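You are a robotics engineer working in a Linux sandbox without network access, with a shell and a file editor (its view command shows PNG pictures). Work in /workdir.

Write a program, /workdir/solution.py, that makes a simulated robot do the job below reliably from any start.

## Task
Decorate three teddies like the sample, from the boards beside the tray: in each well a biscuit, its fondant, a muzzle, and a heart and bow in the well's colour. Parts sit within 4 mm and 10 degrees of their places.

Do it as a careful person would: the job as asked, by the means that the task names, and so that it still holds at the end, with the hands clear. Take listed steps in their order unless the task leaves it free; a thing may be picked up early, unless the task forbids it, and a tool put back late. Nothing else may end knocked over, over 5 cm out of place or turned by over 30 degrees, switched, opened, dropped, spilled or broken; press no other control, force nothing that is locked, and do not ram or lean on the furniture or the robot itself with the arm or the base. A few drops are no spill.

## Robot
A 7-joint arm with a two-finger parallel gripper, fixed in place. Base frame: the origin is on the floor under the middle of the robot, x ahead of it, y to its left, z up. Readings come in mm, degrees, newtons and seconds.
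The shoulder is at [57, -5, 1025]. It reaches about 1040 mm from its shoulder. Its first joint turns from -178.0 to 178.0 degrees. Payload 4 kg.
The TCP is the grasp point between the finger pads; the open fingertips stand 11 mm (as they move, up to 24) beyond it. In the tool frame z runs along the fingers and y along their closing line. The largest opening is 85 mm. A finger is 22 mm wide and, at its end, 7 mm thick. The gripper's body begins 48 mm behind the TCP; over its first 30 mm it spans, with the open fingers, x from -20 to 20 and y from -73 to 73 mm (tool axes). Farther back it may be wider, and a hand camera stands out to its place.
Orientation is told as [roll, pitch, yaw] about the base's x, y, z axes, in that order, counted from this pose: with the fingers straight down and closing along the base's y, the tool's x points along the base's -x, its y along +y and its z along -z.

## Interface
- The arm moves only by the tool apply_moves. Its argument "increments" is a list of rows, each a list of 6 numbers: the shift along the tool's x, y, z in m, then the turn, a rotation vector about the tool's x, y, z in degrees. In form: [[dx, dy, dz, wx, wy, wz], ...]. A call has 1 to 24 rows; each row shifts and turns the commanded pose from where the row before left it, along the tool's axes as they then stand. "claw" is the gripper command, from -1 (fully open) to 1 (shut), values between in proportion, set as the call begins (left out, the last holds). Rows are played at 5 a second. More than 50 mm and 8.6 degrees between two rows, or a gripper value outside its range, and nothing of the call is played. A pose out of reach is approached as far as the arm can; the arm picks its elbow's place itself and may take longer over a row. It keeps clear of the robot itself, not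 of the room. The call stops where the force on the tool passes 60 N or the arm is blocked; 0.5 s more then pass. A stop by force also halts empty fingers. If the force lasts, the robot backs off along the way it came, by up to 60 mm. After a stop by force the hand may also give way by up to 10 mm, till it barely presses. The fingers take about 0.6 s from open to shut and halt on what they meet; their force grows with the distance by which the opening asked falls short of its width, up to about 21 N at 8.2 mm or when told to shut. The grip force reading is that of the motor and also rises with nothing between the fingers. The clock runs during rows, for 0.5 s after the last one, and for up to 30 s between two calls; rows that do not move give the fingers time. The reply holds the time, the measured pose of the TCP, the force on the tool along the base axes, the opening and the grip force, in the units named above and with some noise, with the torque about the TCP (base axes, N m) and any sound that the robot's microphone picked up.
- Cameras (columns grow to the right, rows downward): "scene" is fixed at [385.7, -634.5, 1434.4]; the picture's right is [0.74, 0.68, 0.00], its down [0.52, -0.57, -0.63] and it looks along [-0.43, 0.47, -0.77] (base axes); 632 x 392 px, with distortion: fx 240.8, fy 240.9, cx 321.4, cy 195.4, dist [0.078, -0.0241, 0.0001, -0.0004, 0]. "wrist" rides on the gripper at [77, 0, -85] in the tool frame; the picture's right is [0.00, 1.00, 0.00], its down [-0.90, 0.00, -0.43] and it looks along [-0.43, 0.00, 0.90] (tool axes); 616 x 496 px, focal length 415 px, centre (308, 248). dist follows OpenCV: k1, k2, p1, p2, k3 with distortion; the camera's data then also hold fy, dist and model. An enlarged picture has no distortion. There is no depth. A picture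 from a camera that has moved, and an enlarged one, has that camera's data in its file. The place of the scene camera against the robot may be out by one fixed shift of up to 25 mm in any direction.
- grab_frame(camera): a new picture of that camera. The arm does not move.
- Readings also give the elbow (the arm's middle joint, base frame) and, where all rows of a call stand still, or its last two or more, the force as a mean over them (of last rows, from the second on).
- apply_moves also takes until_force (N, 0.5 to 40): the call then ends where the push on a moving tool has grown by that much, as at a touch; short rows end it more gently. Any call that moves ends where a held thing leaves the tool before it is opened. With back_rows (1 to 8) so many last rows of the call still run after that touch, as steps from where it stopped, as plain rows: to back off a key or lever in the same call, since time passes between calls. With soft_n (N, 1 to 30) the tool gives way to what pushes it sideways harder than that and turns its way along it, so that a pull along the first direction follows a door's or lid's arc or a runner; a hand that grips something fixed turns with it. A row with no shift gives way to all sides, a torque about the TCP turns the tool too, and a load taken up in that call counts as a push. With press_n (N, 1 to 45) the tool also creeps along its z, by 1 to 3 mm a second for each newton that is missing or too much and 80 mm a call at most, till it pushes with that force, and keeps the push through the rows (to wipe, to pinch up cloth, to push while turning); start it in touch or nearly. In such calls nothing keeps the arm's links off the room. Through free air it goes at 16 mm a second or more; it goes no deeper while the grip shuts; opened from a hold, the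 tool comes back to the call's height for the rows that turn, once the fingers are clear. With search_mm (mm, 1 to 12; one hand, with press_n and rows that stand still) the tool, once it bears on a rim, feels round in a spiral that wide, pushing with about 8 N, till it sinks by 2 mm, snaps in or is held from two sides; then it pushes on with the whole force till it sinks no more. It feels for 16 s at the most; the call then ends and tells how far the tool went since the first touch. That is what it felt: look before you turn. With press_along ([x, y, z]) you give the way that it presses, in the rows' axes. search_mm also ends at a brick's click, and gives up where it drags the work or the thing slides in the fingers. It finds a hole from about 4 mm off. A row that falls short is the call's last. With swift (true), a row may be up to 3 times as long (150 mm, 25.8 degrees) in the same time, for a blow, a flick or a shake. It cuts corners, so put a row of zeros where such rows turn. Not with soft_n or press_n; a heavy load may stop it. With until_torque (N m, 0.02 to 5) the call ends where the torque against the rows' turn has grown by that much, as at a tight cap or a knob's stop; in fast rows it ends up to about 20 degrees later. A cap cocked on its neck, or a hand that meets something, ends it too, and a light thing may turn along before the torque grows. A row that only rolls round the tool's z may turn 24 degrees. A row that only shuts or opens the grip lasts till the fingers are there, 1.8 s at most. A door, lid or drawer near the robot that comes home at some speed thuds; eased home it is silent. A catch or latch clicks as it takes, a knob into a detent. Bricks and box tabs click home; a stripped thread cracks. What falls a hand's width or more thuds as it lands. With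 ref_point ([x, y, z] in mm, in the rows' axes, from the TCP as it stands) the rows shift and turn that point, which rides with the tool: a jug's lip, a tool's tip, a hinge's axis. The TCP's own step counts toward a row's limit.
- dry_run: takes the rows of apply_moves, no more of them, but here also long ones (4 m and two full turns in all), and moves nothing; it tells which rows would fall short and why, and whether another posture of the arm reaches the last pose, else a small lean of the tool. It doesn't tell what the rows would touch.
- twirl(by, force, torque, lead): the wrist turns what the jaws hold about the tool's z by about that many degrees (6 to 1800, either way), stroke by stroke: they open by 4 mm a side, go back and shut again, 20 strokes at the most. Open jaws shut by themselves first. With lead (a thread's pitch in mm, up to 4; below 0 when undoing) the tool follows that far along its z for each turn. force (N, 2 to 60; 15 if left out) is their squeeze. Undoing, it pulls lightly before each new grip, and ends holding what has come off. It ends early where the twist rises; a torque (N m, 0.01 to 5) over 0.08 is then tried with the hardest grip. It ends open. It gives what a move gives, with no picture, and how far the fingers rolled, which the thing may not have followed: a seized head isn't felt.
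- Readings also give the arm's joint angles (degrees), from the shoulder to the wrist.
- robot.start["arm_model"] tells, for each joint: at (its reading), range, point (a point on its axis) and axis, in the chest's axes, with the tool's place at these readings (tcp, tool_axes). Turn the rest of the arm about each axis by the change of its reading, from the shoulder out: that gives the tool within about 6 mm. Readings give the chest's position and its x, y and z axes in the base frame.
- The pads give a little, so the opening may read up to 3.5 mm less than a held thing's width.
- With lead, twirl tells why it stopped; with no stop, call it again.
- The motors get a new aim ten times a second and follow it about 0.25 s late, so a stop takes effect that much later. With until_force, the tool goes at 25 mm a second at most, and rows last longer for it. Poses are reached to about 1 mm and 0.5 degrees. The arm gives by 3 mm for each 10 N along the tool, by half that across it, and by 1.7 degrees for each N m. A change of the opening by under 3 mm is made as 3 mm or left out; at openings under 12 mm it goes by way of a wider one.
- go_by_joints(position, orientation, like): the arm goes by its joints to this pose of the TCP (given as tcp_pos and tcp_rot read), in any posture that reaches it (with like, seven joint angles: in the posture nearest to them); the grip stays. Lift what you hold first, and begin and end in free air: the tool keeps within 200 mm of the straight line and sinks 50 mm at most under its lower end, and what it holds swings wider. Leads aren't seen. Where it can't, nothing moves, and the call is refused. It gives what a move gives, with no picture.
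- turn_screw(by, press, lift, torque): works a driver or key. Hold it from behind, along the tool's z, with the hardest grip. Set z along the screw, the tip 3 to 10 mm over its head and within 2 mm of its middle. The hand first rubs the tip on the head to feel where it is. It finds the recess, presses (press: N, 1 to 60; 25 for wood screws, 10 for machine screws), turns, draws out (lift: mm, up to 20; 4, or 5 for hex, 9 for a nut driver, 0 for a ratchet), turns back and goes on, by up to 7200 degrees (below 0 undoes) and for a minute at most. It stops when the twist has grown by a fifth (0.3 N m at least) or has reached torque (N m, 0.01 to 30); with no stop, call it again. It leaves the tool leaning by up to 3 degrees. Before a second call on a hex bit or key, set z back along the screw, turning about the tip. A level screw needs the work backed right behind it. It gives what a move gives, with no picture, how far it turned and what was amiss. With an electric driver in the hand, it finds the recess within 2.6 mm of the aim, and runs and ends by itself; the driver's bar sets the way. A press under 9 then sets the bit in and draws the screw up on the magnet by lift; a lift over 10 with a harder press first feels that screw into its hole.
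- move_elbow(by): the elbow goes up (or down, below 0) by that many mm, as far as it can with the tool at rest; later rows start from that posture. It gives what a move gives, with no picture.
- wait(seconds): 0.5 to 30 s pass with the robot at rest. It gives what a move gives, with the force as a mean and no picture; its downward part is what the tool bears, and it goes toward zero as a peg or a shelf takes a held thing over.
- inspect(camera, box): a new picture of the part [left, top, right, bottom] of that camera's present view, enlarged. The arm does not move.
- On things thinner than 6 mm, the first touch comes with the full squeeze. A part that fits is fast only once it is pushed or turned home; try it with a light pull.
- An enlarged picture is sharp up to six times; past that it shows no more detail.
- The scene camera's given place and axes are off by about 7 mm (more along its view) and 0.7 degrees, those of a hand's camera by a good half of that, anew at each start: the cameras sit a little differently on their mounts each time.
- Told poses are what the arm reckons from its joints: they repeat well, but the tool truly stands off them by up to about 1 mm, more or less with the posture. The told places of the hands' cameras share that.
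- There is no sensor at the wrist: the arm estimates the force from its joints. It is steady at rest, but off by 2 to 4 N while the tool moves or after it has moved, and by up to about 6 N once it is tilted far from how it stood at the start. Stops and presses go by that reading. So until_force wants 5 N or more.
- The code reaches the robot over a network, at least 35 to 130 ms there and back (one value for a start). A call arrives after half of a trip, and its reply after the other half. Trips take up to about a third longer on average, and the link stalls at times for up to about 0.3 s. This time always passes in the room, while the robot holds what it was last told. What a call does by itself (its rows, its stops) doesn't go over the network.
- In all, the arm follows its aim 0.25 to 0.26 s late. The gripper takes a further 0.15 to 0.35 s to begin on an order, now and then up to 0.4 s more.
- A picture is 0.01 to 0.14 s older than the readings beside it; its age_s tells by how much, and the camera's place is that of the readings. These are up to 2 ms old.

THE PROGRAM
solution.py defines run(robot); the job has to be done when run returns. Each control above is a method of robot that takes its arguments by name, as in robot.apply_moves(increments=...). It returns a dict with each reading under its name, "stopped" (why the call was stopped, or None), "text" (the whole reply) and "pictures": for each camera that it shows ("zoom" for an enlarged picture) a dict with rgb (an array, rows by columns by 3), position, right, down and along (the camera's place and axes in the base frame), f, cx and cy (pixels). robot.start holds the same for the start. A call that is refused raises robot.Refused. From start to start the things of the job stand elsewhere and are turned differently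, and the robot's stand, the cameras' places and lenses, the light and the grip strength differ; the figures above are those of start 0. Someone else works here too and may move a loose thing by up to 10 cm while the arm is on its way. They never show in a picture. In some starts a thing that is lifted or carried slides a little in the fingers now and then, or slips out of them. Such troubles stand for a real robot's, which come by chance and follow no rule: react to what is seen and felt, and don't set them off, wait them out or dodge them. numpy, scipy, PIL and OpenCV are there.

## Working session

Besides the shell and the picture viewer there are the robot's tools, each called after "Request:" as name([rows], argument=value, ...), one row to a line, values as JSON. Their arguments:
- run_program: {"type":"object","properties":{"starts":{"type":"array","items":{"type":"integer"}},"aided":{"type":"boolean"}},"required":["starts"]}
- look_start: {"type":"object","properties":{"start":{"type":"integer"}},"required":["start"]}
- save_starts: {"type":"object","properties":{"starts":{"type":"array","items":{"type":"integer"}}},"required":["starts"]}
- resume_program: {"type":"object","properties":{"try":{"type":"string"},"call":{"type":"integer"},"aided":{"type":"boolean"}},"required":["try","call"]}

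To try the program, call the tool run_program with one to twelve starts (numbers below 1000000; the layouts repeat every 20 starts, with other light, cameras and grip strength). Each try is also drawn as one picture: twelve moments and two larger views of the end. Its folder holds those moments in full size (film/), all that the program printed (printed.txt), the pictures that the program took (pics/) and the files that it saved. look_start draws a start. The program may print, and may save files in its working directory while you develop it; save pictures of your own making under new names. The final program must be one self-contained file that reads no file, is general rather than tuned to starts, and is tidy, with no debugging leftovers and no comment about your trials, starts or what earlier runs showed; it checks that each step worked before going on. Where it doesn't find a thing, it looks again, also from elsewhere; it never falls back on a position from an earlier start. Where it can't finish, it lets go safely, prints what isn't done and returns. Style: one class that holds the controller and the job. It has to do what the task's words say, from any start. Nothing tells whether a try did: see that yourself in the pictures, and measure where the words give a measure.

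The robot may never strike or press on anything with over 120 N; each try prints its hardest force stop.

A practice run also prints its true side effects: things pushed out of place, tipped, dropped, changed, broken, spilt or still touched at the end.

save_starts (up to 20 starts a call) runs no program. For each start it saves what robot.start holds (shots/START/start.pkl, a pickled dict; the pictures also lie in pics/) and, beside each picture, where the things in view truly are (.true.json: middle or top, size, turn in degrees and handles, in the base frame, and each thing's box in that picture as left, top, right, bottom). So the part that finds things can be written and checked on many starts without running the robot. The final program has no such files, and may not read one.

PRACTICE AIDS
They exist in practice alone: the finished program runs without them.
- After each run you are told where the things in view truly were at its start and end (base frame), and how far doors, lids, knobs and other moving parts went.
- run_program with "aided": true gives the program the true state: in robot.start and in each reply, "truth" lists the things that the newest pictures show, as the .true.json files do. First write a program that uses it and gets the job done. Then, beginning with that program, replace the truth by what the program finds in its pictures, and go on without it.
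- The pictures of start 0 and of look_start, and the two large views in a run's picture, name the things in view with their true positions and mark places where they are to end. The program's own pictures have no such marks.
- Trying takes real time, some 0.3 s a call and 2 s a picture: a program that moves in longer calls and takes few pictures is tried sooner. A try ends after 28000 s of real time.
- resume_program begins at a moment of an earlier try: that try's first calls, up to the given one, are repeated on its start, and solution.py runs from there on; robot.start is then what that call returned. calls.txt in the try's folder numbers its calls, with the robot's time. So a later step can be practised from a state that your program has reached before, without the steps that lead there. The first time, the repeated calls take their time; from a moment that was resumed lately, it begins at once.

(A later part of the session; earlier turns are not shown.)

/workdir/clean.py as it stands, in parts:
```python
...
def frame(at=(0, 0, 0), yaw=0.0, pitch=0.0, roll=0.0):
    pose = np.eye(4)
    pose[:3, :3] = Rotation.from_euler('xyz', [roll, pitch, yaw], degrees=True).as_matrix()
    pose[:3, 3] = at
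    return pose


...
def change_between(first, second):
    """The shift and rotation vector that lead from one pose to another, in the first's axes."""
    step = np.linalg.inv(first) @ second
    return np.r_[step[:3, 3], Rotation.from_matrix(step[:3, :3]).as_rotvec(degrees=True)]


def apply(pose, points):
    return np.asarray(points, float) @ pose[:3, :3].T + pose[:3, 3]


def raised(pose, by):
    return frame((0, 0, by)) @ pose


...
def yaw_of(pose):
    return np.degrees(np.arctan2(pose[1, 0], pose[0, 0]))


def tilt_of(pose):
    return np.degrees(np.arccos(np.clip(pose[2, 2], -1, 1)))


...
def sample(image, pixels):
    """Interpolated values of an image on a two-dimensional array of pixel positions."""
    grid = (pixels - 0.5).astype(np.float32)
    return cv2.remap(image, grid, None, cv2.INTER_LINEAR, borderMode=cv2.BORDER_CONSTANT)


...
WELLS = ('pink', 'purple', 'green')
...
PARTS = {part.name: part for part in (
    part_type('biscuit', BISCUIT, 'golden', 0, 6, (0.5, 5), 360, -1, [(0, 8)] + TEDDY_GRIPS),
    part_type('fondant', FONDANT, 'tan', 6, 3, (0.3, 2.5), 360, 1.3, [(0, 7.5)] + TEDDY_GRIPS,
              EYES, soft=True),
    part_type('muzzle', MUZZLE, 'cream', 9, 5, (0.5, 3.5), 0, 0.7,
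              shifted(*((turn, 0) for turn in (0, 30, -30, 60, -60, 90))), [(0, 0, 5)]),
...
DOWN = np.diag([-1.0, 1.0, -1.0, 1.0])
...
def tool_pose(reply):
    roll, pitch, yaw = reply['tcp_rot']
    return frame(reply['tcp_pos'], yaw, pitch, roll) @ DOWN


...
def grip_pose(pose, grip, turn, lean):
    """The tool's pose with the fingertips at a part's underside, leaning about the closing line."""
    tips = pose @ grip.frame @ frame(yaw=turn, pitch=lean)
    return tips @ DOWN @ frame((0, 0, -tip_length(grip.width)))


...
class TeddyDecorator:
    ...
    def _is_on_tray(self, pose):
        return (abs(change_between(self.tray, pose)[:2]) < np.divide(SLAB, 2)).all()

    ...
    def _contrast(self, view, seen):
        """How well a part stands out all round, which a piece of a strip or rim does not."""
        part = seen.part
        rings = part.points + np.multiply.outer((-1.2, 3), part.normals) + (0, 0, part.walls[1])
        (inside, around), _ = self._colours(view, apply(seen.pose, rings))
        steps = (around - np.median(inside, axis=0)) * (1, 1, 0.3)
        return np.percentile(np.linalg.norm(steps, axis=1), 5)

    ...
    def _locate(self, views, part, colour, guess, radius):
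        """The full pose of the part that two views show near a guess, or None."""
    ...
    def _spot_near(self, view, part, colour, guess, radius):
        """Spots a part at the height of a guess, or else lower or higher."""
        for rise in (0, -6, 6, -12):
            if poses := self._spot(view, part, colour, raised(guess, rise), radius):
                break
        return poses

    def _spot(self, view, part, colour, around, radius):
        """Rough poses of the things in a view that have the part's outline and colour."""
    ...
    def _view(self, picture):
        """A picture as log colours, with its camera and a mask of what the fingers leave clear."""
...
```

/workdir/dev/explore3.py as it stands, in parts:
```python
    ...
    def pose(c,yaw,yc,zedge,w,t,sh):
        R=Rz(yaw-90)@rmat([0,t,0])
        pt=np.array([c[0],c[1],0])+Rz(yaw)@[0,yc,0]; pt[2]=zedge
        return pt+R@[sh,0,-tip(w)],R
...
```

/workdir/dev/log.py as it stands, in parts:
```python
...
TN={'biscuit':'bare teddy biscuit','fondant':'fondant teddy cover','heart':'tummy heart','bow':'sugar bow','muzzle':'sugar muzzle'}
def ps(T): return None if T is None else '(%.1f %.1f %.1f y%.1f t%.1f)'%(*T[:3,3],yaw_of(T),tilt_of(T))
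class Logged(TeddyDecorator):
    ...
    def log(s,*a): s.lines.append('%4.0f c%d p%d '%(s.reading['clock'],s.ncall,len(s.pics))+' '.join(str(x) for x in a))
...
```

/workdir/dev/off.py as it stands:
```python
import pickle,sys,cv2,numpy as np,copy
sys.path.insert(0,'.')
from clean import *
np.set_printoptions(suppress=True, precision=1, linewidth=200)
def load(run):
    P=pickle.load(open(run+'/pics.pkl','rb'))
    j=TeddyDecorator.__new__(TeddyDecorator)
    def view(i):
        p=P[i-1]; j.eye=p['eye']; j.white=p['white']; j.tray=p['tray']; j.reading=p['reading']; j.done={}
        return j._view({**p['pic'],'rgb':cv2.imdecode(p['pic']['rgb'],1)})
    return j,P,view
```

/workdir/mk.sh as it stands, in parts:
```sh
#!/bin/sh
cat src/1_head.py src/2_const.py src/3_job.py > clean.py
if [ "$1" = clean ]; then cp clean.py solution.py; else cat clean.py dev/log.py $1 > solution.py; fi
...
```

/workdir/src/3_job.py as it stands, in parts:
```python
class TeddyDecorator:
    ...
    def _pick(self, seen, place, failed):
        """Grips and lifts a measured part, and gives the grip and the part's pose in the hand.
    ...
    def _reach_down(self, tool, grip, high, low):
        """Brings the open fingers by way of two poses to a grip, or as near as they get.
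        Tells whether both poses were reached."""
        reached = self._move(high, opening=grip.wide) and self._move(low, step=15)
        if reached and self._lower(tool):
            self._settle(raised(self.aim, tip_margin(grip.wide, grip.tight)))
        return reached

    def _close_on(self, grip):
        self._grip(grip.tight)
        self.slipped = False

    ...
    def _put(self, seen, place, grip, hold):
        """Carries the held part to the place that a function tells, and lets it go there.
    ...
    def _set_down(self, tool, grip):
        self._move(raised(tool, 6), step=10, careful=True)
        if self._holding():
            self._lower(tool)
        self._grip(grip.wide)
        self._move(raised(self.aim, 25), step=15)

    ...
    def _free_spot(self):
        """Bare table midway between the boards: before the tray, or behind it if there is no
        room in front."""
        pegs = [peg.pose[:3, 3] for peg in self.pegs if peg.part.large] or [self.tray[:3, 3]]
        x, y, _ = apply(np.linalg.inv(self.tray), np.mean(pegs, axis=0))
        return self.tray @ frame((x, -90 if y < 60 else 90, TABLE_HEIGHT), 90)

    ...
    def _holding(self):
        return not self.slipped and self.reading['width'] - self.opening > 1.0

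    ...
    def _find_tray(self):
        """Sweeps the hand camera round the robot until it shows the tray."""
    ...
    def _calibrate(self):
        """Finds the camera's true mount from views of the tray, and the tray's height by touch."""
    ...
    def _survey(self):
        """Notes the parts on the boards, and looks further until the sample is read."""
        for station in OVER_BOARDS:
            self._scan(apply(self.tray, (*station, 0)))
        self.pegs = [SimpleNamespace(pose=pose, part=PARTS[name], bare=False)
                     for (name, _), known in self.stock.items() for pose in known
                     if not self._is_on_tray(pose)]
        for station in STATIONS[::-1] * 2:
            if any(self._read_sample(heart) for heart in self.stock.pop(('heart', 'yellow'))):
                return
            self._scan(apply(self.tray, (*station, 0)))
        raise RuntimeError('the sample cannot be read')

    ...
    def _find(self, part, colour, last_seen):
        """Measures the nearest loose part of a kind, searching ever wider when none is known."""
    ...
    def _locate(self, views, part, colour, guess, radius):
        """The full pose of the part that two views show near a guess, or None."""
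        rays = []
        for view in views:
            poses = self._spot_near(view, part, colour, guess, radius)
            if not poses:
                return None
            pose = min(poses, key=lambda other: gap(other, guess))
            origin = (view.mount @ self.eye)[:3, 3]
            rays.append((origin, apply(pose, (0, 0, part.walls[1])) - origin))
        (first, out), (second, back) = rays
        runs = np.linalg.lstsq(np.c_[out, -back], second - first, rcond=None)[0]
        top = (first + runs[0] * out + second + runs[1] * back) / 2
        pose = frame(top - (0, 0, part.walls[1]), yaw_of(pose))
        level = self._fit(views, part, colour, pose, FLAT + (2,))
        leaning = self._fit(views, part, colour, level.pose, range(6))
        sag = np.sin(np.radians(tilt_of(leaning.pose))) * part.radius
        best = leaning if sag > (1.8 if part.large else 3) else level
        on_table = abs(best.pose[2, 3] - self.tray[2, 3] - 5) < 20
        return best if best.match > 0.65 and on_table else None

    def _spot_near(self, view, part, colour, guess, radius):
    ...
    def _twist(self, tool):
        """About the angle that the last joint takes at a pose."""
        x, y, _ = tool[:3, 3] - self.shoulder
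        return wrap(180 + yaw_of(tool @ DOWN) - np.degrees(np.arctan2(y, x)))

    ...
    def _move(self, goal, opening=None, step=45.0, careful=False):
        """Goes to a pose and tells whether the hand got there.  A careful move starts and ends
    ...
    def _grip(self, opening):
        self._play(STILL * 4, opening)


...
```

```bash
cd /workdir && python - <<'E'
import glob,re
for f in sorted(glob.glob('runs/*/log.txt')):
    L=open(f).read().splitlines()
    for i,l in enumerate(L):
        m=re.search(r'choose (\d) tilt (\S+) overlap (\S+)',l)
        if m and 'measure fondant' in L[i-1] and float(m[3])<3.2:
            nxt=[re.sub(r'^\s*\d+ c\d+ p\d+ ','',x).strip()[:48] for x in L[i+1:i+4]]
            tr=re.search(r'true\(\S+ \S+ (\S+) \S+ (\S+)\)',L[i-1])
            print(f[5:-8],tr and tr.groups(),m.groups(),' | '.join(n for n in nxt if not n.startswith(('scan','locate')))[:130])
E
```

```text
017_start9 ('z761-764', 't0') ('4', '7', '0.3') !!  pick failed fondant true(479 363 z761-764 y-
017_start9 ('z761-764', 't0') ('4', '7', '0.3') !!  pick failed fondant true(479 363 z761-764 y-
017_start9 ('z761-764', 't0') ('3', '10', '-0.2') !!  pick failed fondant true(479 363 z761-764 y-
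017_start9 ('z761-764', 't0') ('2', '9', '-1.3') !!  pick failed fondant true(479 363 z761-764 y-
017_start9 ('z761-764', 't0') ('1', '8', '-2.4') !!  pick failed fondant true(479 363 z761-764 y-
017_start9 ('z761-764', 't0') ('4', '10', '-0.1') !!  pick failed fondant true(479 363 z761-764 y-
017_start9 ('z761-764', 't0') ('5', '19', '-2.3') !!  pick failed fondant true(479 363 z761-764 y- | !! fill failed 1 fondant
017_start9 ('z761-764', 't0') ('3', '10', '0.6') !!  pick failed fondant true(479 363 z761-764 y-
017_start9 ('z761-764', 't0') ('4', '9', '0.0') !!  pick failed fondant true(479 363 z761-764 y-
017_start9 ('z761-764', 't0') ('4', '6', '0.2') !!  pick failed fondant true(479 363 z761-764 y-
017_start9 ('z761-764', 't0') ('3', '11', '1.5') !!  pick failed fondant true(479 363 z761-764 y-
017_start9 ('z761-764', 't0') ('1', '7', '-1.7') !!  pick failed fondant true(479 363 z761-764 y-
017_start9 ('z761-764', 't0') ('2', '9', '-2.0') !!  pick failed fondant true(479 363 z761-764 y-
017_start9 ('z761-764', 't0') ('5', '19', '-2.3') !!  pick failed fondant true(479 363 z761-764 y-
017_start9 ('z761-764', 't0') ('4', '10', '0.0') !!  pick failed fondant true(479 363 z761-764 y-
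017_start9 ('z761-764', 't0') ('3', '10', '0.7') !!  pick failed fondant true(479 363 z761-764 y- | !! fill failed 2 fondant
017_start9 ('z761-765', 't0') ('4', '7', '0.5') !!  pick failed fondant true(479 363 z761-765 y-
017_start9 ('z761-765', 't0') ('3', '11', '2.2') grip ask 53.4 w 53.2 F 0.2 overlap 2.5 | !!  pick failed fondant true(477 362 z761-765 y-
017_start9 ('z761-765', 't0') ('3', '7', '1.3') !!  pick failed fondant true(477 362 z761-765 y-
017_start9 ('z761-765', 't0') ('4', '0', '1.4') grip ask 65.4 w 66.0 F 2.7 overlap 0.6 | !!  pick failed fondant true(477 362 z761-765 y-
017_start9 ('z761-765', 't0') ('2', '10', '-1.5') !!  pick failed fondant true(477 362 z761-765 y-
017_start9 ('z761-765', 't0') ('3', '7', '1.4') grip ask 53.4 w 54.0 F 0.2 overlap 1.1 | !!  pick failed fondant true(475 361 z761-764 y-
017_start9 ('z761-764', 't0') ('4', '2', '0.9') !!  pick failed fondant true(475 361 z761-764 y- | !!  measure fondant None None true(475 361 z761-
017_start9 ('z755-758', 't0') ('5', '0', '2.8') grip ask 65.4 w 66.4 F 6.7 overlap 2.0 | !!  pick failed fondant true(584 247 z755-758 y-
025_start115 ('z759-766', 't3') ('0', '0', '2.8') grip ask 35.5 w 35.1 F 0.0 overlap 0.2 | !!  pick failed fondant true(406 397 z759-766 y-
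025_start115 ('z759-766', 't3') ('1', '0', '2.8') grip ask 53.2 w 55.4 F 4.5 overlap 2.3 | held fondant [-0.3  0.4 -0.7 -0. ] (373.2 425.0 
025_start115 ('z755-759', 't0') ('2', '0', '3.0') grip ask 53.4 w 55.8 F 5.2 overlap 2.3 | held fondant [-0.3  0.5  0.  -0. ] (493.8 303.2 
025_start116 ('z755-771', 't12') ('0', '11', '3.0') grip ask 35.5 w 38.4 F 7.8 overlap 2.9 | held fondant [ 0.  -0.5 -0.  -0.1] (405.4 473.8 
025_start116 ('z761-764', 't0') ('0', '0', '2.8') grip ask 35.5 w 38.4 F 7.2 overlap 2.7 | held fondant [ 0.1 -0.6 -0.  -0. ] (519.1 344.0 
025_start116 ('z761-764', 't0') ('0', '0', '2.8') grip ask 35.5 w 38.4 F 8.3 overlap 2.6 | !!   held fondant [ 0.  0.  0. -0.] (462.7 409.8
025_start117 ('z761-764', 't0') ('0', '0', '2.8') grip ask 35.5 w 38.0 F 11.8 overlap 2.2 | held fondant [-0.1 -0.8  0.  -0. ] (540.3 414.6 
025_start118 ('z761-764', 't0') ('0', '0', '2.8') grip ask 35.5 w 37.7 F 8.1 overlap 2.6 | held fondant [ 0.1  0.  -0.  -0. ] (441.8 460.9 
025_start118 ('z761-764', 't0') ('0', '0', '2.8') grip ask 35.5 w 37.7 F 7.9 overlap 2.7 | held fondant [-0.   0.  -0.1 -0. ] (557.0 333.1 
025_start119 ('z761-764', 't0') ('0', '0', '2.8') grip ask 35.5 w 37.4 F 7.8 overlap 2.1 | held fondant [-0.2  0.5 -1.   0. ] (426.2 371.3 
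025_start119 ('z761-765', 't0') ('0', '0', '2.4') grip ask 35.5 w 37.4 F 10.6 overlap 2.2 | held fondant [ 0.   0.1 -0.3 -0. ] (489.5 313.4 
025_start119 ('z761-765', 't0') ('0', '0', '-0.8') !!  pick failed fondant true(490 314 z761-765 y-
025_start119 ('z761-765', 't0') ('1', '0', '-0.6') !!  pick failed fondant true(490 314 z761-765 y-
025_start119 ('z761-765', 't0') ('2', '0', '-0.3') !!  pick failed fondant true(490 314 z761-765 y-
025_start119 ('z761-765', 't0') ('3', '0', '-0.4') !!  pick failed fondant true(490 314 z761-765 y-
027_start117 ('z761-764', 't0') ('0', '0', '2.8') grip ask 35.5 w 37.6 F 8.7 overlap 2.5 | held fondant [ 0.3 -0.2  0.  -0. ] (425.4 541.1 
027_start117 ('z761-764', 't0') ('0', '0', '2.8') !! stop SLIP [519.8, 455.5, 786.6] 35.6 | grip ask 35.5 w 35.6 F 0.3 overlap -0.2 | !!  pick failed fondant true(507 454 z759-766 
027_start120 ('z755-758', 't0') ('3', '3', '2.3') !! stop SLIP [718.6, 272.3, 775.2] 54.2 | grip ask 53.4 w 54.2 F 0.2 overlap 2.1 | !!  pick failed fondant true(708 284 z755-758 y
027_start120 ('z755-758', 't0') ('3', '5', '-1.6') !!  pick failed fondant true(708 284 z755-758 y-
027_start120 ('z755-758', 't0') ('0', '2', '-4.2') !!  pick failed fondant true(708 284 z755-758 y-
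027_start120 ('z755-758', 't0') ('3', '5', '-2.1') !!  pick failed fondant true(708 284 z755-758 y-
027_start120 ('z755-758', 't0') ('2', '16', '-5.1') !!  pick failed fondant true(708 284 z755-758 y-
027_start120 ('z755-758', 't0') ('5', '16', '-5.2') !!  pick failed fondant true(708 284 z755-758 y-
027_start120 ('z755-758', 't0') ('3', '5', '-1.6') !!  pick failed fondant true(711 289 z755-758 y-
027_start120 ('z755-758', 't0') ('3', '5', '-1.7') !!  pick failed fondant true(711 289 z755-758 y-
027_start120 ('z755-758', 't0') ('0', '2', '-5.5') !!  pick failed fondant true(711 289 z755-758 y-
027_start120 ('z755-758', 't0') ('3', '5', '-1.8') !!  pick failed fondant true(711 289 z755-758 y- | swing [ -6.  50. -44.] [14. 43. -1.]
027_start120 ('z755-758', 't0') ('0', '2', '-4.8') !!  pick failed fondant true(711 289 z755-758 y-
027_start120 ('z755-758', 't0') ('5', '18', '-5.3') !!  pick failed fondant true(711 289 z755-758 y-
027_start120 ('z755-758', 't0') ('2', '5', '3.1') grip ask 53.4 w 55.8 F 3.2 overlap 0.9 | !!  pick failed fondant true(719 294 z755-758 y-
027_start120 ('z755-758', 't0') ('0', '9', '-0.5') !! stop touch [738.1, 301.4, 783.8] 48.4 | !!  pick failed fondant true(735 299 z755-758 y-
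027_start120 ('z755-758', 't0') ('0', '9', '-0.6') grip ask 35.5 w 34.3 F 0.0 overlap -1.3 | !!  pick failed fondant true(736 295 z755-758 y-
027_start120 ('z755-758', 't0') ('2', '6', '-2.4') !!  pick failed fondant true(736 295 z755-758 y-
027_start120 ('z755-758', 't0') ('2', '6', '-2.1') !!  pick failed fondant true(736 295 z755-758 y-
027_start120 ('z755-758', 't0') ('4', '13', '-5.2') !!  pick failed fondant true(736 295 z755-758 y-
027_start120 ('z755-758', 't0') ('2', '6', '-2.3') !!  pick failed fondant true(736 295 z755-758 y-
027_start120 ('z755-758', 't0') ('3', '6', '2.8') grip ask 53.4 w 53.0 F 4.3 overlap 0.7 | !!  pick failed fondant true(742 301 z755-758 y-
027_start120 ('z755-758', 't0') ('5', '8', '1.7') !! stop touch [739.3, 300.1, 778.3] 79.2 | !!  pick failed fondant true(742 301 z755-758 y-
027_start120 ('z755-758', 't0') ('0', '9', '0.3') !! stop touch [745.9, 304.6, 783.7] 49.1 | !!  pick failed fondant true(742 302 z755-758 y-
027_start120 ('z755-758', 't0') ('0', '9', '0.7') !! stop touch [745.3, 302.8, 783.7] 49.1 | !!  pick failed fondant true(742 302 z755-758 y-
027_start120 ('z755-758', 't0') ('0', '9', '0.4') !! stop touch [745.3, 303.9, 783.8] 49.1 | !!  pick failed fondant true(744 300 z755-758 y-
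027_start120 ('z755-758', 't0') ('2', '6', '-2.2') !!  pick failed fondant true(744 300 z755-758 y-
027_start120 ('z755-758', 't0') ('4', '8', '-2.9') !!  pick failed fondant true(744 300 z755-758 y-
027_start120 ('z755-758', 't0') ('0', '9', '0.9') !!  pick failed fondant true(740 298 z755-758 y-
027_start120 ('z755-758', 't0') ('5', '6', '1.7') !! stop touch [740.2, 296.0, 777.7] 78.8 | !!  pick failed fondant true(741 298 z755-758 y-
027_start120 ('z755-758', 't0') ('2', '6', '3.1') !! stop touch [729.8, 310.4, 781.4] 65.9 | !!  pick failed fondant true(741 298 z755-758 y-
027_start120 ('z755-758', 't0') ('3', '8', '1.3') !!  pick failed fondant true(741 298 z755-758 y-
027_start120 ('z755-758', 't0') ('0', '9', '0.9') grip ask 35.5 w 37.1 F 3.3 overlap 1.9 | held fondant [ 1.   0.4 -0.9 -0. ] (534.8 455.3  | !! stop SLIP [537.1, 461.6, 787.0] 35.
027_start122 ('z755-759', 't0') ('0', '0', '3.0') grip ask 35.5 w 38.1 F 8.0 overlap 2.5 | held fondant [ 0.4 -0.6 -0.   0. ] (468.3 310.3 
027_start122 ('z761-764', 't0') ('0', '0', '2.8') grip ask 35.5 w 38.3 F 5.8 overlap 2.6 | held fondant [ 0.1 -0.2  0.  -0. ] (419.5 380.9 
027_start122 ('z761-764', 't0') ('0', '0', '2.8') grip ask 35.5 w 36.7 F 3.3 overlap -0.2 | !! stop SLIP [523.3, 249.7, 797.4] 34.8 | !!  pick failed fondant true(517 245 z761-764 
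027_start122 ('z761-764', 't0') ('0', '0', '2.8') grip ask 35.5 w 38.3 F 8.0 overlap 2.6 | held fondant [-0.1 -0.5 -0.  -0. ] (515.9 240.5 
027_start122 ('z761-764', 't0') ('0', '0', '2.8') grip ask 35.5 w 38.1 F 5.8 overlap 1.6 | held fondant [ 1.6  0.2 -0.3  0. ] (468.2 309.7 
027_start123 ('z761-764', 't0') ('0', '0', '2.8') grip ask 35.5 w 37.6 F 9.7 overlap 2.9 | held fondant [ 0.6  0.  -0.   0. ] (334.9 473.3 
027_start123 ('z761-764', 't0') ('0', '0', '2.8') grip ask 35.5 w 38.1 F 8.7 overlap 2.8 | held fondant [ 0.3 -0.1 -0.  -0. ] (452.7 347.0 
028_start117 ('z758-766', 't3') ('0', '0', '2.0') !!  pick failed fondant true(513 452 z759-766 y-
028_start117 ('z760-771', 't6') ('0', '5', '3.1') grip ask 35.5 w 35.2 F 0.0 overlap 0.7 | !!  pick failed fondant true(485 478 z760-771 y-
028_start117 ('z760-771', 't6') ('0', '4', '2.1') grip ask 35.5 w 35.2 F 0.2 overlap -0.6 | !!  pick failed fondant true(484 484 z760-771 y-
028_start122 ('z750-762', 't9') ('0', '8', '2.4') grip ask 35.5 w 35.6 F 0.1 overlap -0.1 | !!  pick failed fondant true(619 225 z750-762 y-
028_start124 ('z761-764', 't0') ('0', '0', '2.0') !! stop stopped in row 1: the force on the tool  | grip ask 35.5 w 36.0 F 0.1 overlap -0.5 | !!  pick failed fondant true(402 320 
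028_start124 ('z759-766', 't3') ('3', '18', '2.8') !! stop SLIP [412.6, 315.5, 781.5] 53.5 | grip ask 53.4 w 53.5 F 0.6 overlap -0.0 | !!  pick failed fondant true(404 323 z759-766 
028_start124 ('z759-766', 't3') ('1', '0', '1.5') !! DRAG | !! stop touch [405.8, 326.6, 788.0] 0.0 | !!  pick failed fondant true(404 346 z759-766 y-
028_start124 ('z759-766', 't3') ('0', '0', '2.0') grip ask 35.5 w 35.3 F 0.2 overlap 0.1 | !!  pick failed fondant true(402 347 z759-766 y-
028_start124 ('z759-766', 't3') ('3', '18', '2.8') grip ask 53.4 w 54.5 F 3.0 overlap 2.6 | !!   held fondant [ 0. -0.  0.  0.] (373.9 373.5
028_start124 ('z755-758', 't0') ('3', '3', '0.2') !! DRAG | !! stop touch [684.9, 176.7, 781.9] 0.0 | !!  pick failed fondant true(670 164 z755-758 y-
028_start124 ('z755-758', 't0') ('3', '0', '1.8') grip ask 53.4 w 54.0 F 0.9 overlap -0.7 | !!  pick failed fondant true(669 165 z755-758 y-
028_start124 ('z755-758', 't0') ('3', '0', '1.4') !! DRAG | !! stop touch [667.9, 160.3, 782.1] 0.0 | !!  pick failed fondant true(658 145 z755-758 y-
028_start124 ('z755-758', 't0') ('1', '0', '0.8') !! DRAG | !! stop touch [661.3, 146.8, 782.0] 0.0 | !!  pick failed fondant true(669 165 z755-758 y-
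028_start124 ('z755-758', 't0') ('3', '0', '1.1') !! DRAG | !! stop touch [667.6, 160.8, 782.0] 0.0 | !!  pick failed fondant true(657 143 z755-758 y-
028_start124 ('z755-758', 't0') ('1', '0', '1.7') grip ask 53.2 w 55.2 F 4.5 overlap 1.0 | held fondant [ 0.3  0.2 -0.4 -0. ] (446.0 324.8 
028_start125 ('z755-759', 't0') ('2', '0', '1.2') !! DRAG | !! stop touch [733.3, 163.6, 782.5] 0.0 | !!  pick failed fondant true(718 149 z755-758 y-
028_start125 ('z755-758', 't0') ('1', '0', '1.1') !! DRAG | !! stop touch [715.6, 146.3, 782.7] 0.0 | !!  pick failed fondant true(707 129 z755-758 y-
028_start125 ('z755-758', 't0') ('0', '0', '2.2') grip ask 35.5 w 38.1 F 5.4 overlap 2.3 | held fondant [-0.   0.2 -0.5 -0. ] (538.9 330.6 
028_start125 ('z755-758', 't0') ('2', '9', '0.2') !! DRAG | !! stop reach [799.2, 119.6, 811.9] 0.0 | !! stop reach [797.6, 118.3, 812.9] 0.0
028_start125 ('z755-758', 't0') ('3', '9', '-0.7') !! DRAG | !! stop touch [786.6, 98.7, 782.4] 0.0 | !!  pick failed fondant true(776 81 z755-758 y-2
028_start125 ('z755-758', 't0') ('1', '0', '2.2') grip ask 53.2 w 55.6 F 4.8 overlap 1.9 | held fondant [ 0.3  0.2 -0.5  0. ] (596.5 266.0 
041_start308 ('z755-759', 't0') ('0', '0', '1.6') grip ask 34.6 w 34.4 F 0.2 overlap -1.2 | !!  pick failed fondant true(664 223 z755-759 y-
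041_start308 ('z755-759', 't0') ('0', '0', '1.3') !! DRAG | !! stop touch [662.0, 221.3, 782.3] 0.0 | !!  pick failed fondant true(650 208 z755-759 y-
041_start308 ('z755-759', 't0') ('0', '0', '1.4') !! DRAG | !! stop touch [648.0, 205.7, 782.3] 0.0 | !!  pick failed fondant true(634 192 z755-759 y-
041_start308 ('z755-759', 't0') ('0', '0', '1.8') grip ask 34.6 w 34.4 F 0.3 overlap -0.8 | !!  pick failed fondant true(633 193 z755-759 y-
041_start308 ('z755-759', 't0') ('0', '0', '1.5') grip ask 34.6 w 37.2 F 11.9 overlap 0.8 | !! stop SLIP [637.4, 200.5, 800.3] 33.3 | !!  pick failed fondant true(621 189 z750-760 
```

```bash
cd /workdir && cat > dev/fh.py <<'E'
import sys,json; sys.path.insert(0,'dev')
from off import *
from PIL import Image
j,P,view=load('runs/041_start308'); v=view(84); rel=np.linalg.inv(v.mount)@v.tool
def pic(n,width=39.2,kind='wrist'):
    b=f'runs/040_start308/pics/{n}_{kind}'; d=json.load(open(b+'.json')); d['rgb']=np.array(Image.open(b+'.png').convert('RGB'))
    m=frame(d['position']); m[:3,:3]=Rotation.from_matrix(np.transpose([d['right'],d['down'],d['along']])).as_matrix()
    t=m@rel; j.reading=dict(tcp_pos=t[:3,3],tcp_rot=Rotation.from_matrix((t@DOWN)[:3,:3]).as_euler('xyz',degrees=True),width=width)
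    return j._view(d)
ps=lambda T:'(%.1f %.1f %.1f y%.1f t%.1f)'%(*change_between(j.tray,T)[:3],yaw_of(T),tilt_of(T))
part=PARTS['heart']
for a,b in ((279,282),(298,301),(303,306),(308,312),(314,317),(319,322),(324,327),(329,332)):
    V=[pic(a),pic(b)]; g=frame([*apply(V[1].tool,(0,0,60))[:2],j.tray[2,3]+7])
    poses=j._spot_near(V[0],part,'pink',g,110)
    for p in poses:
        s=j._locate(V,part,'pink',p,15)
        print(a,ps(p),s and (ps(s.pose),round(s.match,2),[round(j._contrast(v,s),3) for v in V]))
E
python dev/fh.py; python - <<'E'
import glob,re,numpy as np
R=[]
for f in sorted(glob.glob('runs/0[234]*/log.txt')):
    L=open(f).read().splitlines()
    for i,l in enumerate(L):
        m=re.search(r'locate (heart|bow|muzzle|fondant|biscuit) \((\S+) (\S+) (\S+) y\S+ t(\S+)\) m (\S+)',l)
        if not m: continue
        t=None
        for x in L[i+1:i+3]:
            t=t or re.search(r'measure .*true\((\S+) (\S+) z(\d+)-(\d+) y\S+ t(\d+)',x)
        if t: R.append((m[1],f[5:-8],l.split()[2],float(m[6]),float(m[4]),float(m[5]),np.hypot(float(m[2])-int(t[1]),float(m[3])-int(t[2])),int(t[3]),int(t[4]),int(t[5])))
for r in R:
    if r[0] in('heart','bow','muzzle') and (r[3]<0.84 or r[6]>5 or r[4]-r[7]<-1.8): print('%s %s %s m%.2f z%.1f t%.0f d%.1f true z%d-%d t%d'%r)
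for n in ('heart','bow','muzzle','fondant','biscuit'):
    d=np.array([r[4]-r[7] for r in R if r[0]==n and r[6]<5 and r[9]<3]); print(n,len(d),np.percentile(d,[0,1,50,99,100]).round(1))
E
```

```text
279 (-116.3 40.2 13.0 y170.0 t0.0) None
298 (-55.3 40.0 7.0 y80.0 t0.0) None
303 (-54.8 40.4 7.0 y80.0 t0.0) None
308 (-54.4 40.0 7.0 y80.0 t0.0) None
314 (-55.0 40.8 7.0 y80.0 t0.0) None
319 (-54.6 40.5 7.0 y80.0 t0.0) None
324 (-55.0 40.9 7.0 y80.0 t0.0) None
329 (-54.7 40.7 7.0 y80.0 t0.0) None
heart 022_start112 p74 m0.99 z760.0 t0 d0.4 true z762-767 t0
muzzle 025_start114 p91 m0.83 z764.4 t0 d1.3 true z764-769 t0
muzzle 025_start115 p75 m0.81 z756.0 t0 d1.7 true z755-760 t0
muzzle 027_start114 p83 m0.82 z759.3 t0 d0.7 true z755-765 t22
heart 027_start122 p350 m0.78 z758.6 t0 d0.5 true z754-766 t16
heart 027_start122 p507 m0.83 z756.5 t0 d1.3 true z755-759 t0
heart 027_start122 p546 m0.83 z756.0 t0 d1.0 true z755-759 t0
heart 028_start117 p291 m0.70 z758.0 t0 d2.4 true z755-759 t0
bow 028_start117 p405 m0.83 z755.2 t0 d1.4 true z755-760 t0
heart 028_start122 p96 m0.81 z754.7 t0 d0.8 true z755-759 t0
bow 028_start124 p202 m0.79 z756.2 t0 d2.1 true z755-760 t0
heart 287 [-2.  -0.8  0.5  3.   3.4]
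bow 331 [-0.6 -0.5  1.1  2.5  2.8]
muzzle 342 [-1.1 -0.6  0.8  2.4  2.7]
fondant 278 [-3.5 -3.   0.   1.1  1.5]
biscuit 193 [-1.  -0.8  0.5  1.7  1.9]
```

```bash
cd /workdir && cat >> dev/fh.py <<'E'
print('raw')
old=j._fit
def fit(views,part,colour,pose,free,reaches=(3,2,1.5)):
    f=old(views,part,colour,pose,free,reaches); print('    fit',len(list(free)),ps(f.pose),'m %.2f'%f.match,[round(j._contrast(v,f),3) for v in views]); return f
j._fit=fit
for a,b in ((279,282),(298,301),(303,306)):
    V=[pic(a),pic(b)]; g=frame([*apply(V[1].tool,(0,0,60))[:2],j.tray[2,3]+7])
    for dz in (0,-6,6):
      for p in j._spot(V[0],part,'pink',raised(g,dz),110):
        print(a,dz,ps(p),[ps(q) for q in j._spot_near(V[1],part,'pink',p,15)]); j._locate(V,part,'pink',p,15)
E
python dev/fh.py | sed -n '/raw/,$p'; ls runs/040_start308/pics | grep png | sort -n | sed -n 60,85p | tr '\n' ' '; grep -n "grab_frame\|inspect" runs/040_start308/calls.txt | sed -n 58,84p | cut -d: -f2 | tr '\n' ';'
```

```text
raw
279 6 (-116.3 40.2 13.0 y170.0 t0.0) []
298 0 (-55.3 40.0 7.0 y80.0 t0.0) ['(-55.1 41.2 1.0 y80.0 t0.0)']
    fit 4 (-54.8 39.1 -1.7 y76.6 t0.0) m 0.00 [np.float64(0.01), np.float64(0.03)]
    fit 6 (-54.8 39.3 -2.4 y79.2 t11.8) m 0.00 [np.float64(0.008), np.float64(0.029)]
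298 -6 (-54.0 39.9 1.0 y80.0 t0.0) ['(-55.1 41.2 1.0 y80.0 t0.0)']
    fit 4 (-54.8 39.0 -1.7 y76.9 t0.0) m 0.00 [np.float64(0.012), np.float64(0.028)]
    fit 6 (-54.9 39.3 -2.6 y80.8 t15.8) m 0.00 [np.float64(0.008), np.float64(0.028)]
298 6 (-55.8 40.4 13.0 y80.0 t0.0) ['(-55.1 41.2 1.0 y80.0 t0.0)']
    fit 4 (-54.8 39.1 -1.6 y77.0 t0.0) m 0.00 [np.float64(0.013), np.float64(0.026)]
    fit 6 (-55.2 39.2 -2.1 y81.6 t12.1) m 0.00 [np.float64(0.01), np.float64(0.026)]
303 0 (-54.8 40.4 7.0 y80.0 t0.0) ['(-58.2 43.7 7.0 y70.0 t0.0)']
    fit 4 (-54.5 38.8 -1.9 y74.5 t0.0) m 0.00 [np.float64(0.012), np.float64(0.034)]
    fit 6 (-55.4 38.9 -1.3 y76.2 t12.8) m 0.00 [np.float64(0.009), np.float64(0.035)]
303 -6 (-54.0 40.6 1.0 y80.0 t0.0) ['(-55.5 41.3 1.0 y80.0 t0.0)']
    fit 4 (-54.5 38.9 -1.9 y73.6 t0.0) m 0.00 [np.float64(0.014), np.float64(0.029)]
    fit 6 (-55.3 38.9 -1.3 y76.0 t12.6) m 0.00 [np.float64(0.009), np.float64(0.036)]
303 6 (-55.3 40.7 13.0 y80.0 t0.0) ['(-59.9 45.5 13.0 y70.0 t0.0)']
    fit 4 (-54.5 38.8 -2.1 y74.1 t0.0) m 0.00 [np.float64(0.013), np.float64(0.034)]
    fit 6 (-54.8 39.1 -2.0 y76.4 t12.4) m 0.00 [np.float64(0.011), np.float64(0.037)]
249_wrist.png 251_wrist.png 253_wrist.png 255_wrist.png 265_wrist.png 275_wrist.png 277_wrist.png 279_wrist.png 280_zoom.png 282_wrist.png 294_wrist.png 296_wrist.png 298_wrist.png 299_zoom.png 301_wrist.png 303_wrist.png 304_zoom.png 306_wrist.png 308_wrist.png 309_zoom.png 312_wrist.png 314_wrist.png 315_zoom.png 317_wrist.png 319_wrist.png 320_zoom.png 215 325.1 s grab_frame;217 326.6 s grab_frame;219 329.4 s grab_frame;221 331.0 s grab_frame;230 345.2 s grab_frame;239 355.0 s grab_frame;241 356.5 s grab_frame;243 358.9 s grab_frame;244 359.4 s inspect;246 360.9 s grab_frame;257 379.7 s grab_frame;259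 382.5 s grab_frame;261 384.2 s grab_frame;262 384.4 s inspect;264 386.0 s grab_frame;266 387.8 s grab_frame;267 388.0 s inspect;269 389.6 s grab_frame;271 391.3 s grab_frame;272 391.5 s inspect;274 393.0 s grab_frame;276 394.7 s grab_frame;277 395.0 s inspect;279 396.5 s grab_frame;281 398.1 s grab_frame;282 398.5 s inspect;284 400.2 s grab_frame;
```

```bash
cd /workdir && cat > dev/fh2.py <<'E'
import sys,re,glob; sys.path.insert(0,'dev')
from off import *
for run in sorted(glob.glob('runs/0[23]*')):
    try: L=open(run+'/log.txt').read().splitlines()
    except OSError: continue
    j=None; n=0
    for i,l in enumerate(L):
        m=re.search(r'p(\d+) +locate (heart|bow) \((\S+) (\S+) (\S+) y(\S+) t(\S+)\) m (\S+)',l)
        if not m or float(m[5])>760.5: continue
        if j is None: j,P,view=load(run)
        k=int(m[1]); name,colour=P[k-1]['tag'].split()[:2] if len(P[k-1]['tag'].split())>1 else (None,None)
        if name!=m[2]: continue
        V=[view(k-1),view(k)]; g=frame([float(x) for x in m.groups()[2:5]],float(m[6]))
        if not j._is_on_tray(g): continue
        x=change_between(j.tray,g)[0]
        if WELLS[int(np.clip(round(x/86)+1,0,2))]!=colour: continue
        n+=1
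        if n>6: break
        s=j._locate(V,PARTS[name],colour,g,15)
        print(run[5:],k,name,colour,s and '%s m%.2f t%.0f c %.3f %.3f'%(change_between(j.tray,s.pose)[:3],s.match,tilt_of(s.pose),*[j._contrast(v,s) for v in V]))
E
python dev/fh2.py
```

```text
023_start102 35 heart pink [-86.6   2.1   1.8] m0.90 t0 c 0.016 0.033
027_start114 111 heart pink [-43.7   8.2   1.9] m0.87 t17 c 0.029 0.031
027_start122 152 heart green [114.2  -0.8   4.2] m0.87 t0 c 0.023 0.081
027_start122 155 heart green [114.3  -0.7   4.4] m0.91 t0 c 0.020 0.101
027_start122 158 heart green [114.4  -0.7   4.5] m0.91 t0 c 0.016 0.081
027_start122 161 heart green [114.3  -0.7   3.7] m0.92 t0 c 0.018 0.089
027_start122 164 heart green [114.6  -0.6   3.8] m0.91 t0 c 0.020 0.060
027_start122 167 heart green [114.4  -0.7   3.2] m0.90 t0 c 0.021 0.081
027_start123 149 bow purple [38.5 13.   2. ] m0.84 t0 c 0.052 0.070
028_start117 288 heart pink [-56.1   6.    2.6] m0.93 t0 c 0.027 0.039
028_start117 291 heart pink [-55.8   5.7   1.8] m0.95 t0 c 0.024 0.027
028_start117 294 heart pink [-55.7   5.7   1.3] m0.92 t0 c 0.020 0.033
028_start117 323 bow pink [-116.6   12.     2.2] m0.90 t0 c 0.033 0.048
028_start117 327 bow pink None
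028_start117 395 bow purple [39.7 -5.8  2.3] m0.87 t0 c 0.024 0.059
028_start122 93 heart pink [-45.8  -2.7   0. ] m0.93 t17 c 0.026 0.028
028_start122 99 heart pink [-47.1  44.8   0.2] m0.84 t0 c 0.016 0.049
028_start122 154 bow green [49.7 14.4  1.3] m0.89 t0 c 0.032 0.059
028_start124 145 heart pink [-127.2    9.5    0.4] m0.94 t0 c 0.062 0.052
028_start124 163 heart purple [-28.4   5.7   4.7] m0.86 t20 c 0.052 0.064
028_start124 166 heart purple [-30.1   6.5   3.1] m0.92 t0 c 0.058 0.078
028_start124 169 heart purple [-33.4   9.4   0. ] m0.96 t0 c 0.045 0.053
028_start124 202 bow green [54.4  5.   1.1] m0.80 t0 c 0.025 0.053
028_start124 208 bow green [51.2 45.8  0.7] m0.98 t0 c 0.039 0.048
028_start125 114 heart purple [-37.7   9.7   1. ] m0.86 t0 c 0.055 0.044
028_start125 148 bow green [44.   8.1  0.8] m0.96 t0 c 0.036 0.043
```

```bash
cd /workdir && python - <<'E'
p='src/3_job.py'; s=open(p).read()
def rep(a,b):
    global s
    assert s.count(a)==1,(s.count(a),a)
    s=s.replace(a,b)
rep('''        on_table = abs(best.pose[2, 3] - self.tray[2, 3] - 5) < 20
        return best if best.match > 0.65 and on_table else None
''','''        height = best.pose[2, 3] - self.tray[2, 3]
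        mere_print = height < -1 and not part.large and self._is_on_tray(best.pose)
        return best if best.match > 0.65 and -15 < height < 25 and not mere_print else None
''')
rep('''        self.pegs = [SimpleNamespace(pose=pose, part=PARTS[name], bare=False)
                     for (name, _), known in self.stock.items() for pose in known
                     if not self._is_on_tray(pose)]
''','''        for known in self.stock.values():
            known[:] = itertools.filterfalse(self._is_on_tray, known)
        self.pegs = [SimpleNamespace(pose=pose, part=PARTS[name], bare=False)
                     for (name, _), known in self.stock.items() for pose in known]
''')
open(p,'w').write(s)
E
cat > dev/x8.py <<'E'
class X(Logged):
    def run(s):
        s._find_tray(); s._calibrate(); s._survey()
        part=PARTS['fondant']; s.well=0
        spot=s._free_spot()@frame(yaw=-90)
        seen=s._find(part,'tan',None); held=s._pick(seen,spot,[])
        if not held: return print('no first pick')
        s._put(seen,lambda:spot,*held); pose=spot; out={}
        for k in range(2):
          for gi in (0,1,3):
            for c in (0.3,0.8,-0.2,1.3):
                seen=s._find(part,'tan',pose)
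                if seen is None or seen.pose[2,3]>s.tray[2,3]-2: print('lost',gi,c); break
                grip=part.grips[gi]; pose=seen.pose.copy(); dz=pose[2,3]-s.tray[2,3]+5; pose[2,3]=s.tray[2,3]-5
                tool=raised(min((grip_pose(pose,grip,t,0) for t in(-90,90)),key=lambda t:abs(s._twist(t))),c)
                s.cur=(part,pose,grip)
                s._reach_down(tool,grip,tool@frame((0,0,-25)),tool@frame((0,0,-9))); z0=s.reading['tcp_pos'][2]
                s._close_on(grip); r=s.reading; hold=np.linalg.inv(tool_pose(r))@pose; ok=s._holding()
                if ok:
                    s._move(raised(s.aim,12),step=10); s._move(s.aim@frame((0,25,0)),step=25,careful=True); ok=s._holding()
                if ok: s._set_down(raised(spot@np.linalg.inv(hold),0.8),grip); pose=spot
                else: s._grip(grip.wide); s._move(raised(s.aim,25))
                out.setdefault((gi,c),[]).append('%s z%+.1f F%.0f%s'%('ok' if ok else 'NO',r['tcp_pos'][2]-z0,r['gripper_force'],'S'*bool(r['stopped'])))
        for gi in (0,1,3): print(gi,' | '.join('%.1f: '%c+', '.join(out.get((gi,c),[])) for c in (1.3,0.8,0.3,-0.2)))
    def score(s): pass
Logged=X
E
./mk.sh dev/x8.py
```

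```text
(no output)
```

Request:
run_program(starts=[308,117,124], aided=true)

```text
start 308: the program ran to its end; ended at 663 s after 455 calls; force stops 0; side effects: none; picture: runs/042_start308/film.png
truly, at the start (base frame, mm): teddy tray middle [552.0, 323.0, 754.0], turned -58.0 degrees; bare teddy biscuit middle [300.0, 614.0, 765.0], turned -51.0 degrees; fondant teddy cover middle [705.0, 179.0, 764.0], turned -38.0 degrees; sugar muzzle middle [277.0, 489.0, 764.0], turned -51.0 degrees; tummy heart middle [768.0, 27.0, 764.0], turned -38.0 degrees; sugar bow middle [654.0, 77.0, 765.0], turned -38.0 degrees; bare teddy biscuit middle [352.0, 550.0, 765.0], turned -51.0 degrees; fondant teddy cover middle [770.0, 129.0, 764.0], turned -38.0 degrees; sugar muzzle middle [306.0, 454.0, 764.0], turned -51.0 degrees; tummy heart middle [641.0, 125.0, 764.0], turned -38.0 degrees; sugar bow middle [718.0, 28.0, 765.0], turned -38.0 degrees; bare teddy biscuit middle [404.0, 487.0, 765.0], turned -51.0 degrees; fondant teddy cover middle [835.0, 79.0, 764.0], turned -38.0 degrees; sugar muzzle middle [335.0, 419.0, 764.0], turned -51.0 degrees; tummy heart middle [704.0, 76.0, 764.0], turned -38.0 degrees; sugar bow middle [781.0, -21.0, 764.0], turned -38.0 degrees
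truly, at the end (base frame, mm): teddy tray middle [554.0, 324.0, 754.0], turned -58.0 degrees; bare teddy biscuit middle [300.0, 614.0, 765.0], turned -51.0 degrees; fondant teddy cover middle [474.0, 287.0, 752.0], turned -58.0 degrees; tummy heart middle [768.0, 27.0, 764.0], turned -38.0 degrees; sugar bow middle [654.0, 77.0, 765.0], turned -38.0 degrees; bare teddy biscuit middle [352.0, 550.0, 765.0], turned -51.0 degrees; fondant teddy cover middle [770.0, 129.0, 764.0], turned -38.0 degrees; tummy heart middle [641.0, 125.0, 764.0], turned -38.0 degrees; sugar bow middle [718.0, 28.0, 765.0], turned -38.0 degrees; bare teddy biscuit middle [404.0, 487.0, 765.0], turned -51.0 degrees; fondant teddy cover middle [835.0, 79.0, 764.0], turned -38.0 degrees; tummy heart middle [704.0, 76.0, 764.0], turned -38.0 degrees; sugar bow middle [781.0, -21.0, 764.0], turned -38.0 degrees; rolling pin middle [749.0, 381.0, 763.0], turned 170.0 degrees; biscuit board middle [312.0, 517.0, 756.0], turned -51.0 degrees; drying board middle [739.0, 88.0, 756.0], turned -38.0 degrees
truly, parts that move: kitchen scale tare button slides from 0 (shut) to 2 (open) mm: -0 at the start, -0 to -0 on the way, -0 at the end
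0 1.3: NO z+3.1 F0, NO z+2.7 F0 | 0.8: ok z+0.4 F12, ok z+0.3 F12 | 0.3: ok z+1.3 F12, ok z+0.4 F14 | -0.2: ok z+1.1 F13, ok z+0.5 F13
1 1.3: ok z+0.8 F12, ok z+0.8 F13 | 0.8: ok z+0.9 F13, ok z+0.9 F12 | 0.3: ok z+1.2 F15, ok z+1.4 F14 | -0.2: ok z+1.8 F15, ok z+1.9 F12
3 1.3: ok z+0.6 F14, NO z+3.2 F0 | 0.8: ok z+1.2 F15, ok z+0.6 F13 | 0.3: ok z+0.5 F13, ok z+1.3 F13 | -0.2: ok z+0.7 F13, ok z+2.5 F13
cpu 44 pics 89 notes 0 slips 0

start 117: the program ran to its end; ended at 353 s after 250 calls; force stops 0; side effects: none; picture: runs/042_start117/film.png
truly, at the start (base frame, mm): teddy tray middle [480.0, 474.0, 754.0], turned -48.0 degrees; bare teddy biscuit middle [229.0, 755.0, 765.0], turned -48.0 degrees; fondant teddy cover middle [649.0, 315.0, 764.0], turned -38.0 degrees; sugar muzzle middle [212.0, 629.0, 764.0], turned -48.0 degrees; tummy heart middle [711.0, 163.0, 764.0], turned -38.0 degrees; sugar bow middle [598.0, 213.0, 765.0], turned -38.0 degrees; bare teddy biscuit middle [284.0, 694.0, 765.0], turned -48.0 degrees; fondant teddy cover middle [714.0, 264.0, 764.0], turned -38.0 degrees; sugar muzzle middle [242.0, 596.0, 764.0], turned -48.0 degrees; tummy heart middle [584.0, 261.0, 764.0], turned -38.0 degrees; bare teddy biscuit middle [339.0, 634.0, 765.0], turned -48.0 degrees; fondant teddy cover middle [778.0, 214.0, 764.0], turned -38.0 degrees; sugar muzzle middle [273.0, 562.0, 764.0], turned -48.0 degrees; tummy heart middle [647.0, 212.0, 764.0], turned -38.0 degrees; sugar bow middle [724.0, 114.0, 764.0], turned -38.0 degrees; drying board middle [682.0, 223.0, 756.0], turned -38.0 degrees
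truly, at the end (base frame, mm): teddy tray middle [481.0, 475.0, 754.0], turned -48.0 degrees; bare teddy biscuit middle [229.0, 755.0, 765.0], turned -48.0 degrees; fondant teddy cover middle [417.0, 406.0, 752.0], turned -52.0 degrees; sugar muzzle middle [212.0, 629.0, 764.0], turned -48.0 degrees; tummy heart middle [711.0, 163.0, 764.0], turned -38.0 degrees; bare teddy biscuit middle [284.0, 694.0, 765.0], turned -48.0 degrees; fondant teddy cover middle [714.0, 264.0, 764.0], turned -38.0 degrees; sugar muzzle middle [242.0, 596.0, 764.0], turned -48.0 degrees; bare teddy biscuit middle [339.0, 634.0, 765.0], turned -48.0 degrees; fondant teddy cover middle [778.0, 214.0, 764.0], turned -38.0 degrees; sugar muzzle middle [273.0, 562.0, 764.0], turned -48.0 degrees; kitchen scale tare button middle [857.0, 259.0, 769.0], slid to -0.0 (shut 0.0, open 2.0); drying board middle [682.0, 223.0, 756.0], turned -38.0 degrees; kitchen scale middle [879.0, 359.0, 759.0], turned -45.0 degrees; pink gift box lid middle [980.0, 196.0, 787.0], turned to -0.0 degrees (shut 0.0, open 125.0); gift box middle [983.0, 198.0, 768.0], turned -45.0 degrees
truly, parts that move: pink gift box lid turns from 0 (shut) to 125 (open) degrees: -0 at the start, -0 to -0 on the way, -0 at the end; kitchen scale tare button slides from 0 (shut) to 2 (open) mm: -0 at the start, -0 to -0 on the way, -0 at the end
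lost 3 -0.2
lost 0 0.3
lost 1 0.3
lost 3 0.3
0 1.3: NO z+2.5 F0 | 0.8: ok z+0.2 F12 | 0.3: ok z+0.3 F12 | -0.2: ok z+0.6 F9
1 1.3: ok z+0.4 F10 | 0.8: ok z+2.2 F11 | 0.3: ok z+0.6 F13 | -0.2: ok z+1.8 F10
3 1.3:  | 0.8: NO z+1.2 F12 | 0.3: ok z+0.9 F12 | -0.2: 
cpu 34 pics 61 notes 1 slips 1

start 124: the program ran to its end; ended at 658 s after 472 calls; force stops 0; side effects: none; picture: runs/042_start124/film.png
truly, at the start (base frame, mm): teddy tray middle [407.0, 411.0, 754.0], turned -35.0 degrees; bare teddy biscuit middle [148.0, 677.0, 765.0], turned -42.0 degrees; fondant teddy cover middle [594.0, 261.0, 764.0], turned -45.0 degrees; sugar muzzle middle [143.0, 550.0, 764.0], turned -42.0 degrees; tummy heart middle [637.0, 102.0, 764.0], turned -45.0 degrees; sugar bow middle [531.0, 166.0, 765.0], turned -45.0 degrees; bare teddy biscuit middle [209.0, 622.0, 765.0], turned -42.0 degrees; fondant teddy cover middle [652.0, 203.0, 764.0], turned -45.0 degrees; sugar muzzle middle [176.0, 520.0, 764.0], turned -42.0 degrees; tummy heart middle [524.0, 215.0, 764.0], turned -45.0 degrees; sugar bow middle [587.0, 109.0, 765.0], turned -45.0 degrees; bare teddy biscuit middle [269.0, 566.0, 765.0], turned -42.0 degrees; fondant teddy cover middle [710.0, 145.0, 764.0], turned -45.0 degrees; sugar muzzle middle [210.0, 490.0, 764.0], turned -42.0 degrees; tummy heart middle [580.0, 159.0, 764.0], turned -45.0 degrees; sugar bow middle [644.0, 53.0, 764.0], turned -45.0 degrees
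truly, at the end (base frame, mm): teddy tray middle [409.0, 414.0, 754.0], turned -34.0 degrees; bare teddy biscuit middle [148.0, 677.0, 765.0], turned -42.0 degrees; fondant teddy cover middle [372.0, 331.0, 752.0], turned -35.0 degrees; sugar muzzle middle [143.0, 550.0, 764.0], turned -42.0 degrees; bare teddy biscuit middle [209.0, 622.0, 765.0], turned -42.0 degrees; fondant teddy cover middle [652.0, 203.0, 764.0], turned -45.0 degrees; sugar muzzle middle [176.0, 520.0, 764.0], turned -42.0 degrees; bare teddy biscuit middle [269.0, 566.0, 765.0], turned -42.0 degrees; fondant teddy cover middle [710.0, 145.0, 764.0], turned -45.0 degrees; sugar muzzle middle [210.0, 490.0, 764.0], turned -42.0 degrees; rolling pin middle [608.0, 452.0, 763.0], turned 170.0 degrees; drying board middle [616.0, 166.0, 756.0], turned -45.0 degrees; biscuit board middle [174.0, 583.0, 756.0], turned -42.0 degrees; fondant heart middle [621.0, 604.0, 759.0]; fondant heart middle [669.0, 563.0, 759.0]; heart cutter middle [495.0, 706.0, 760.0], turned -45.0 degrees
truly, parts that move: pink gift box lid turns from 0 (shut) to 125 (open) degrees: -0 at the start, -0 to -0 on the way, -0 at the end
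0 1.3: ok z+0.4 F10, ok z+0.4 F10 | 0.8: ok z+0.3 F9, ok z+0.5 F10 | 0.3: ok z+0.5 F10, ok z+0.5 F10 | -0.2: ok z+0.6 F10, ok z+1.2 F9
1 1.3: ok z+0.9 F13, ok z+0.8 F10 | 0.8: ok z+1.2 F10, ok z+0.7 F10 | 0.3: ok z+1.4 F10, ok z+1.3 F11 | -0.2: ok z+1.8 F11, ok z+1.6 F12
3 1.3: ok z+0.0 F13, NO z+2.2 F1 | 0.8: ok z+0.8 F14, NO z+2.8 F0 | 0.3: ok z+1.4 F15, ok z+1.3 F11 | -0.2: ok z+1.5 F15, ok z+2.0 F10
cpu 44 pics 89 notes 0 slips 0
```

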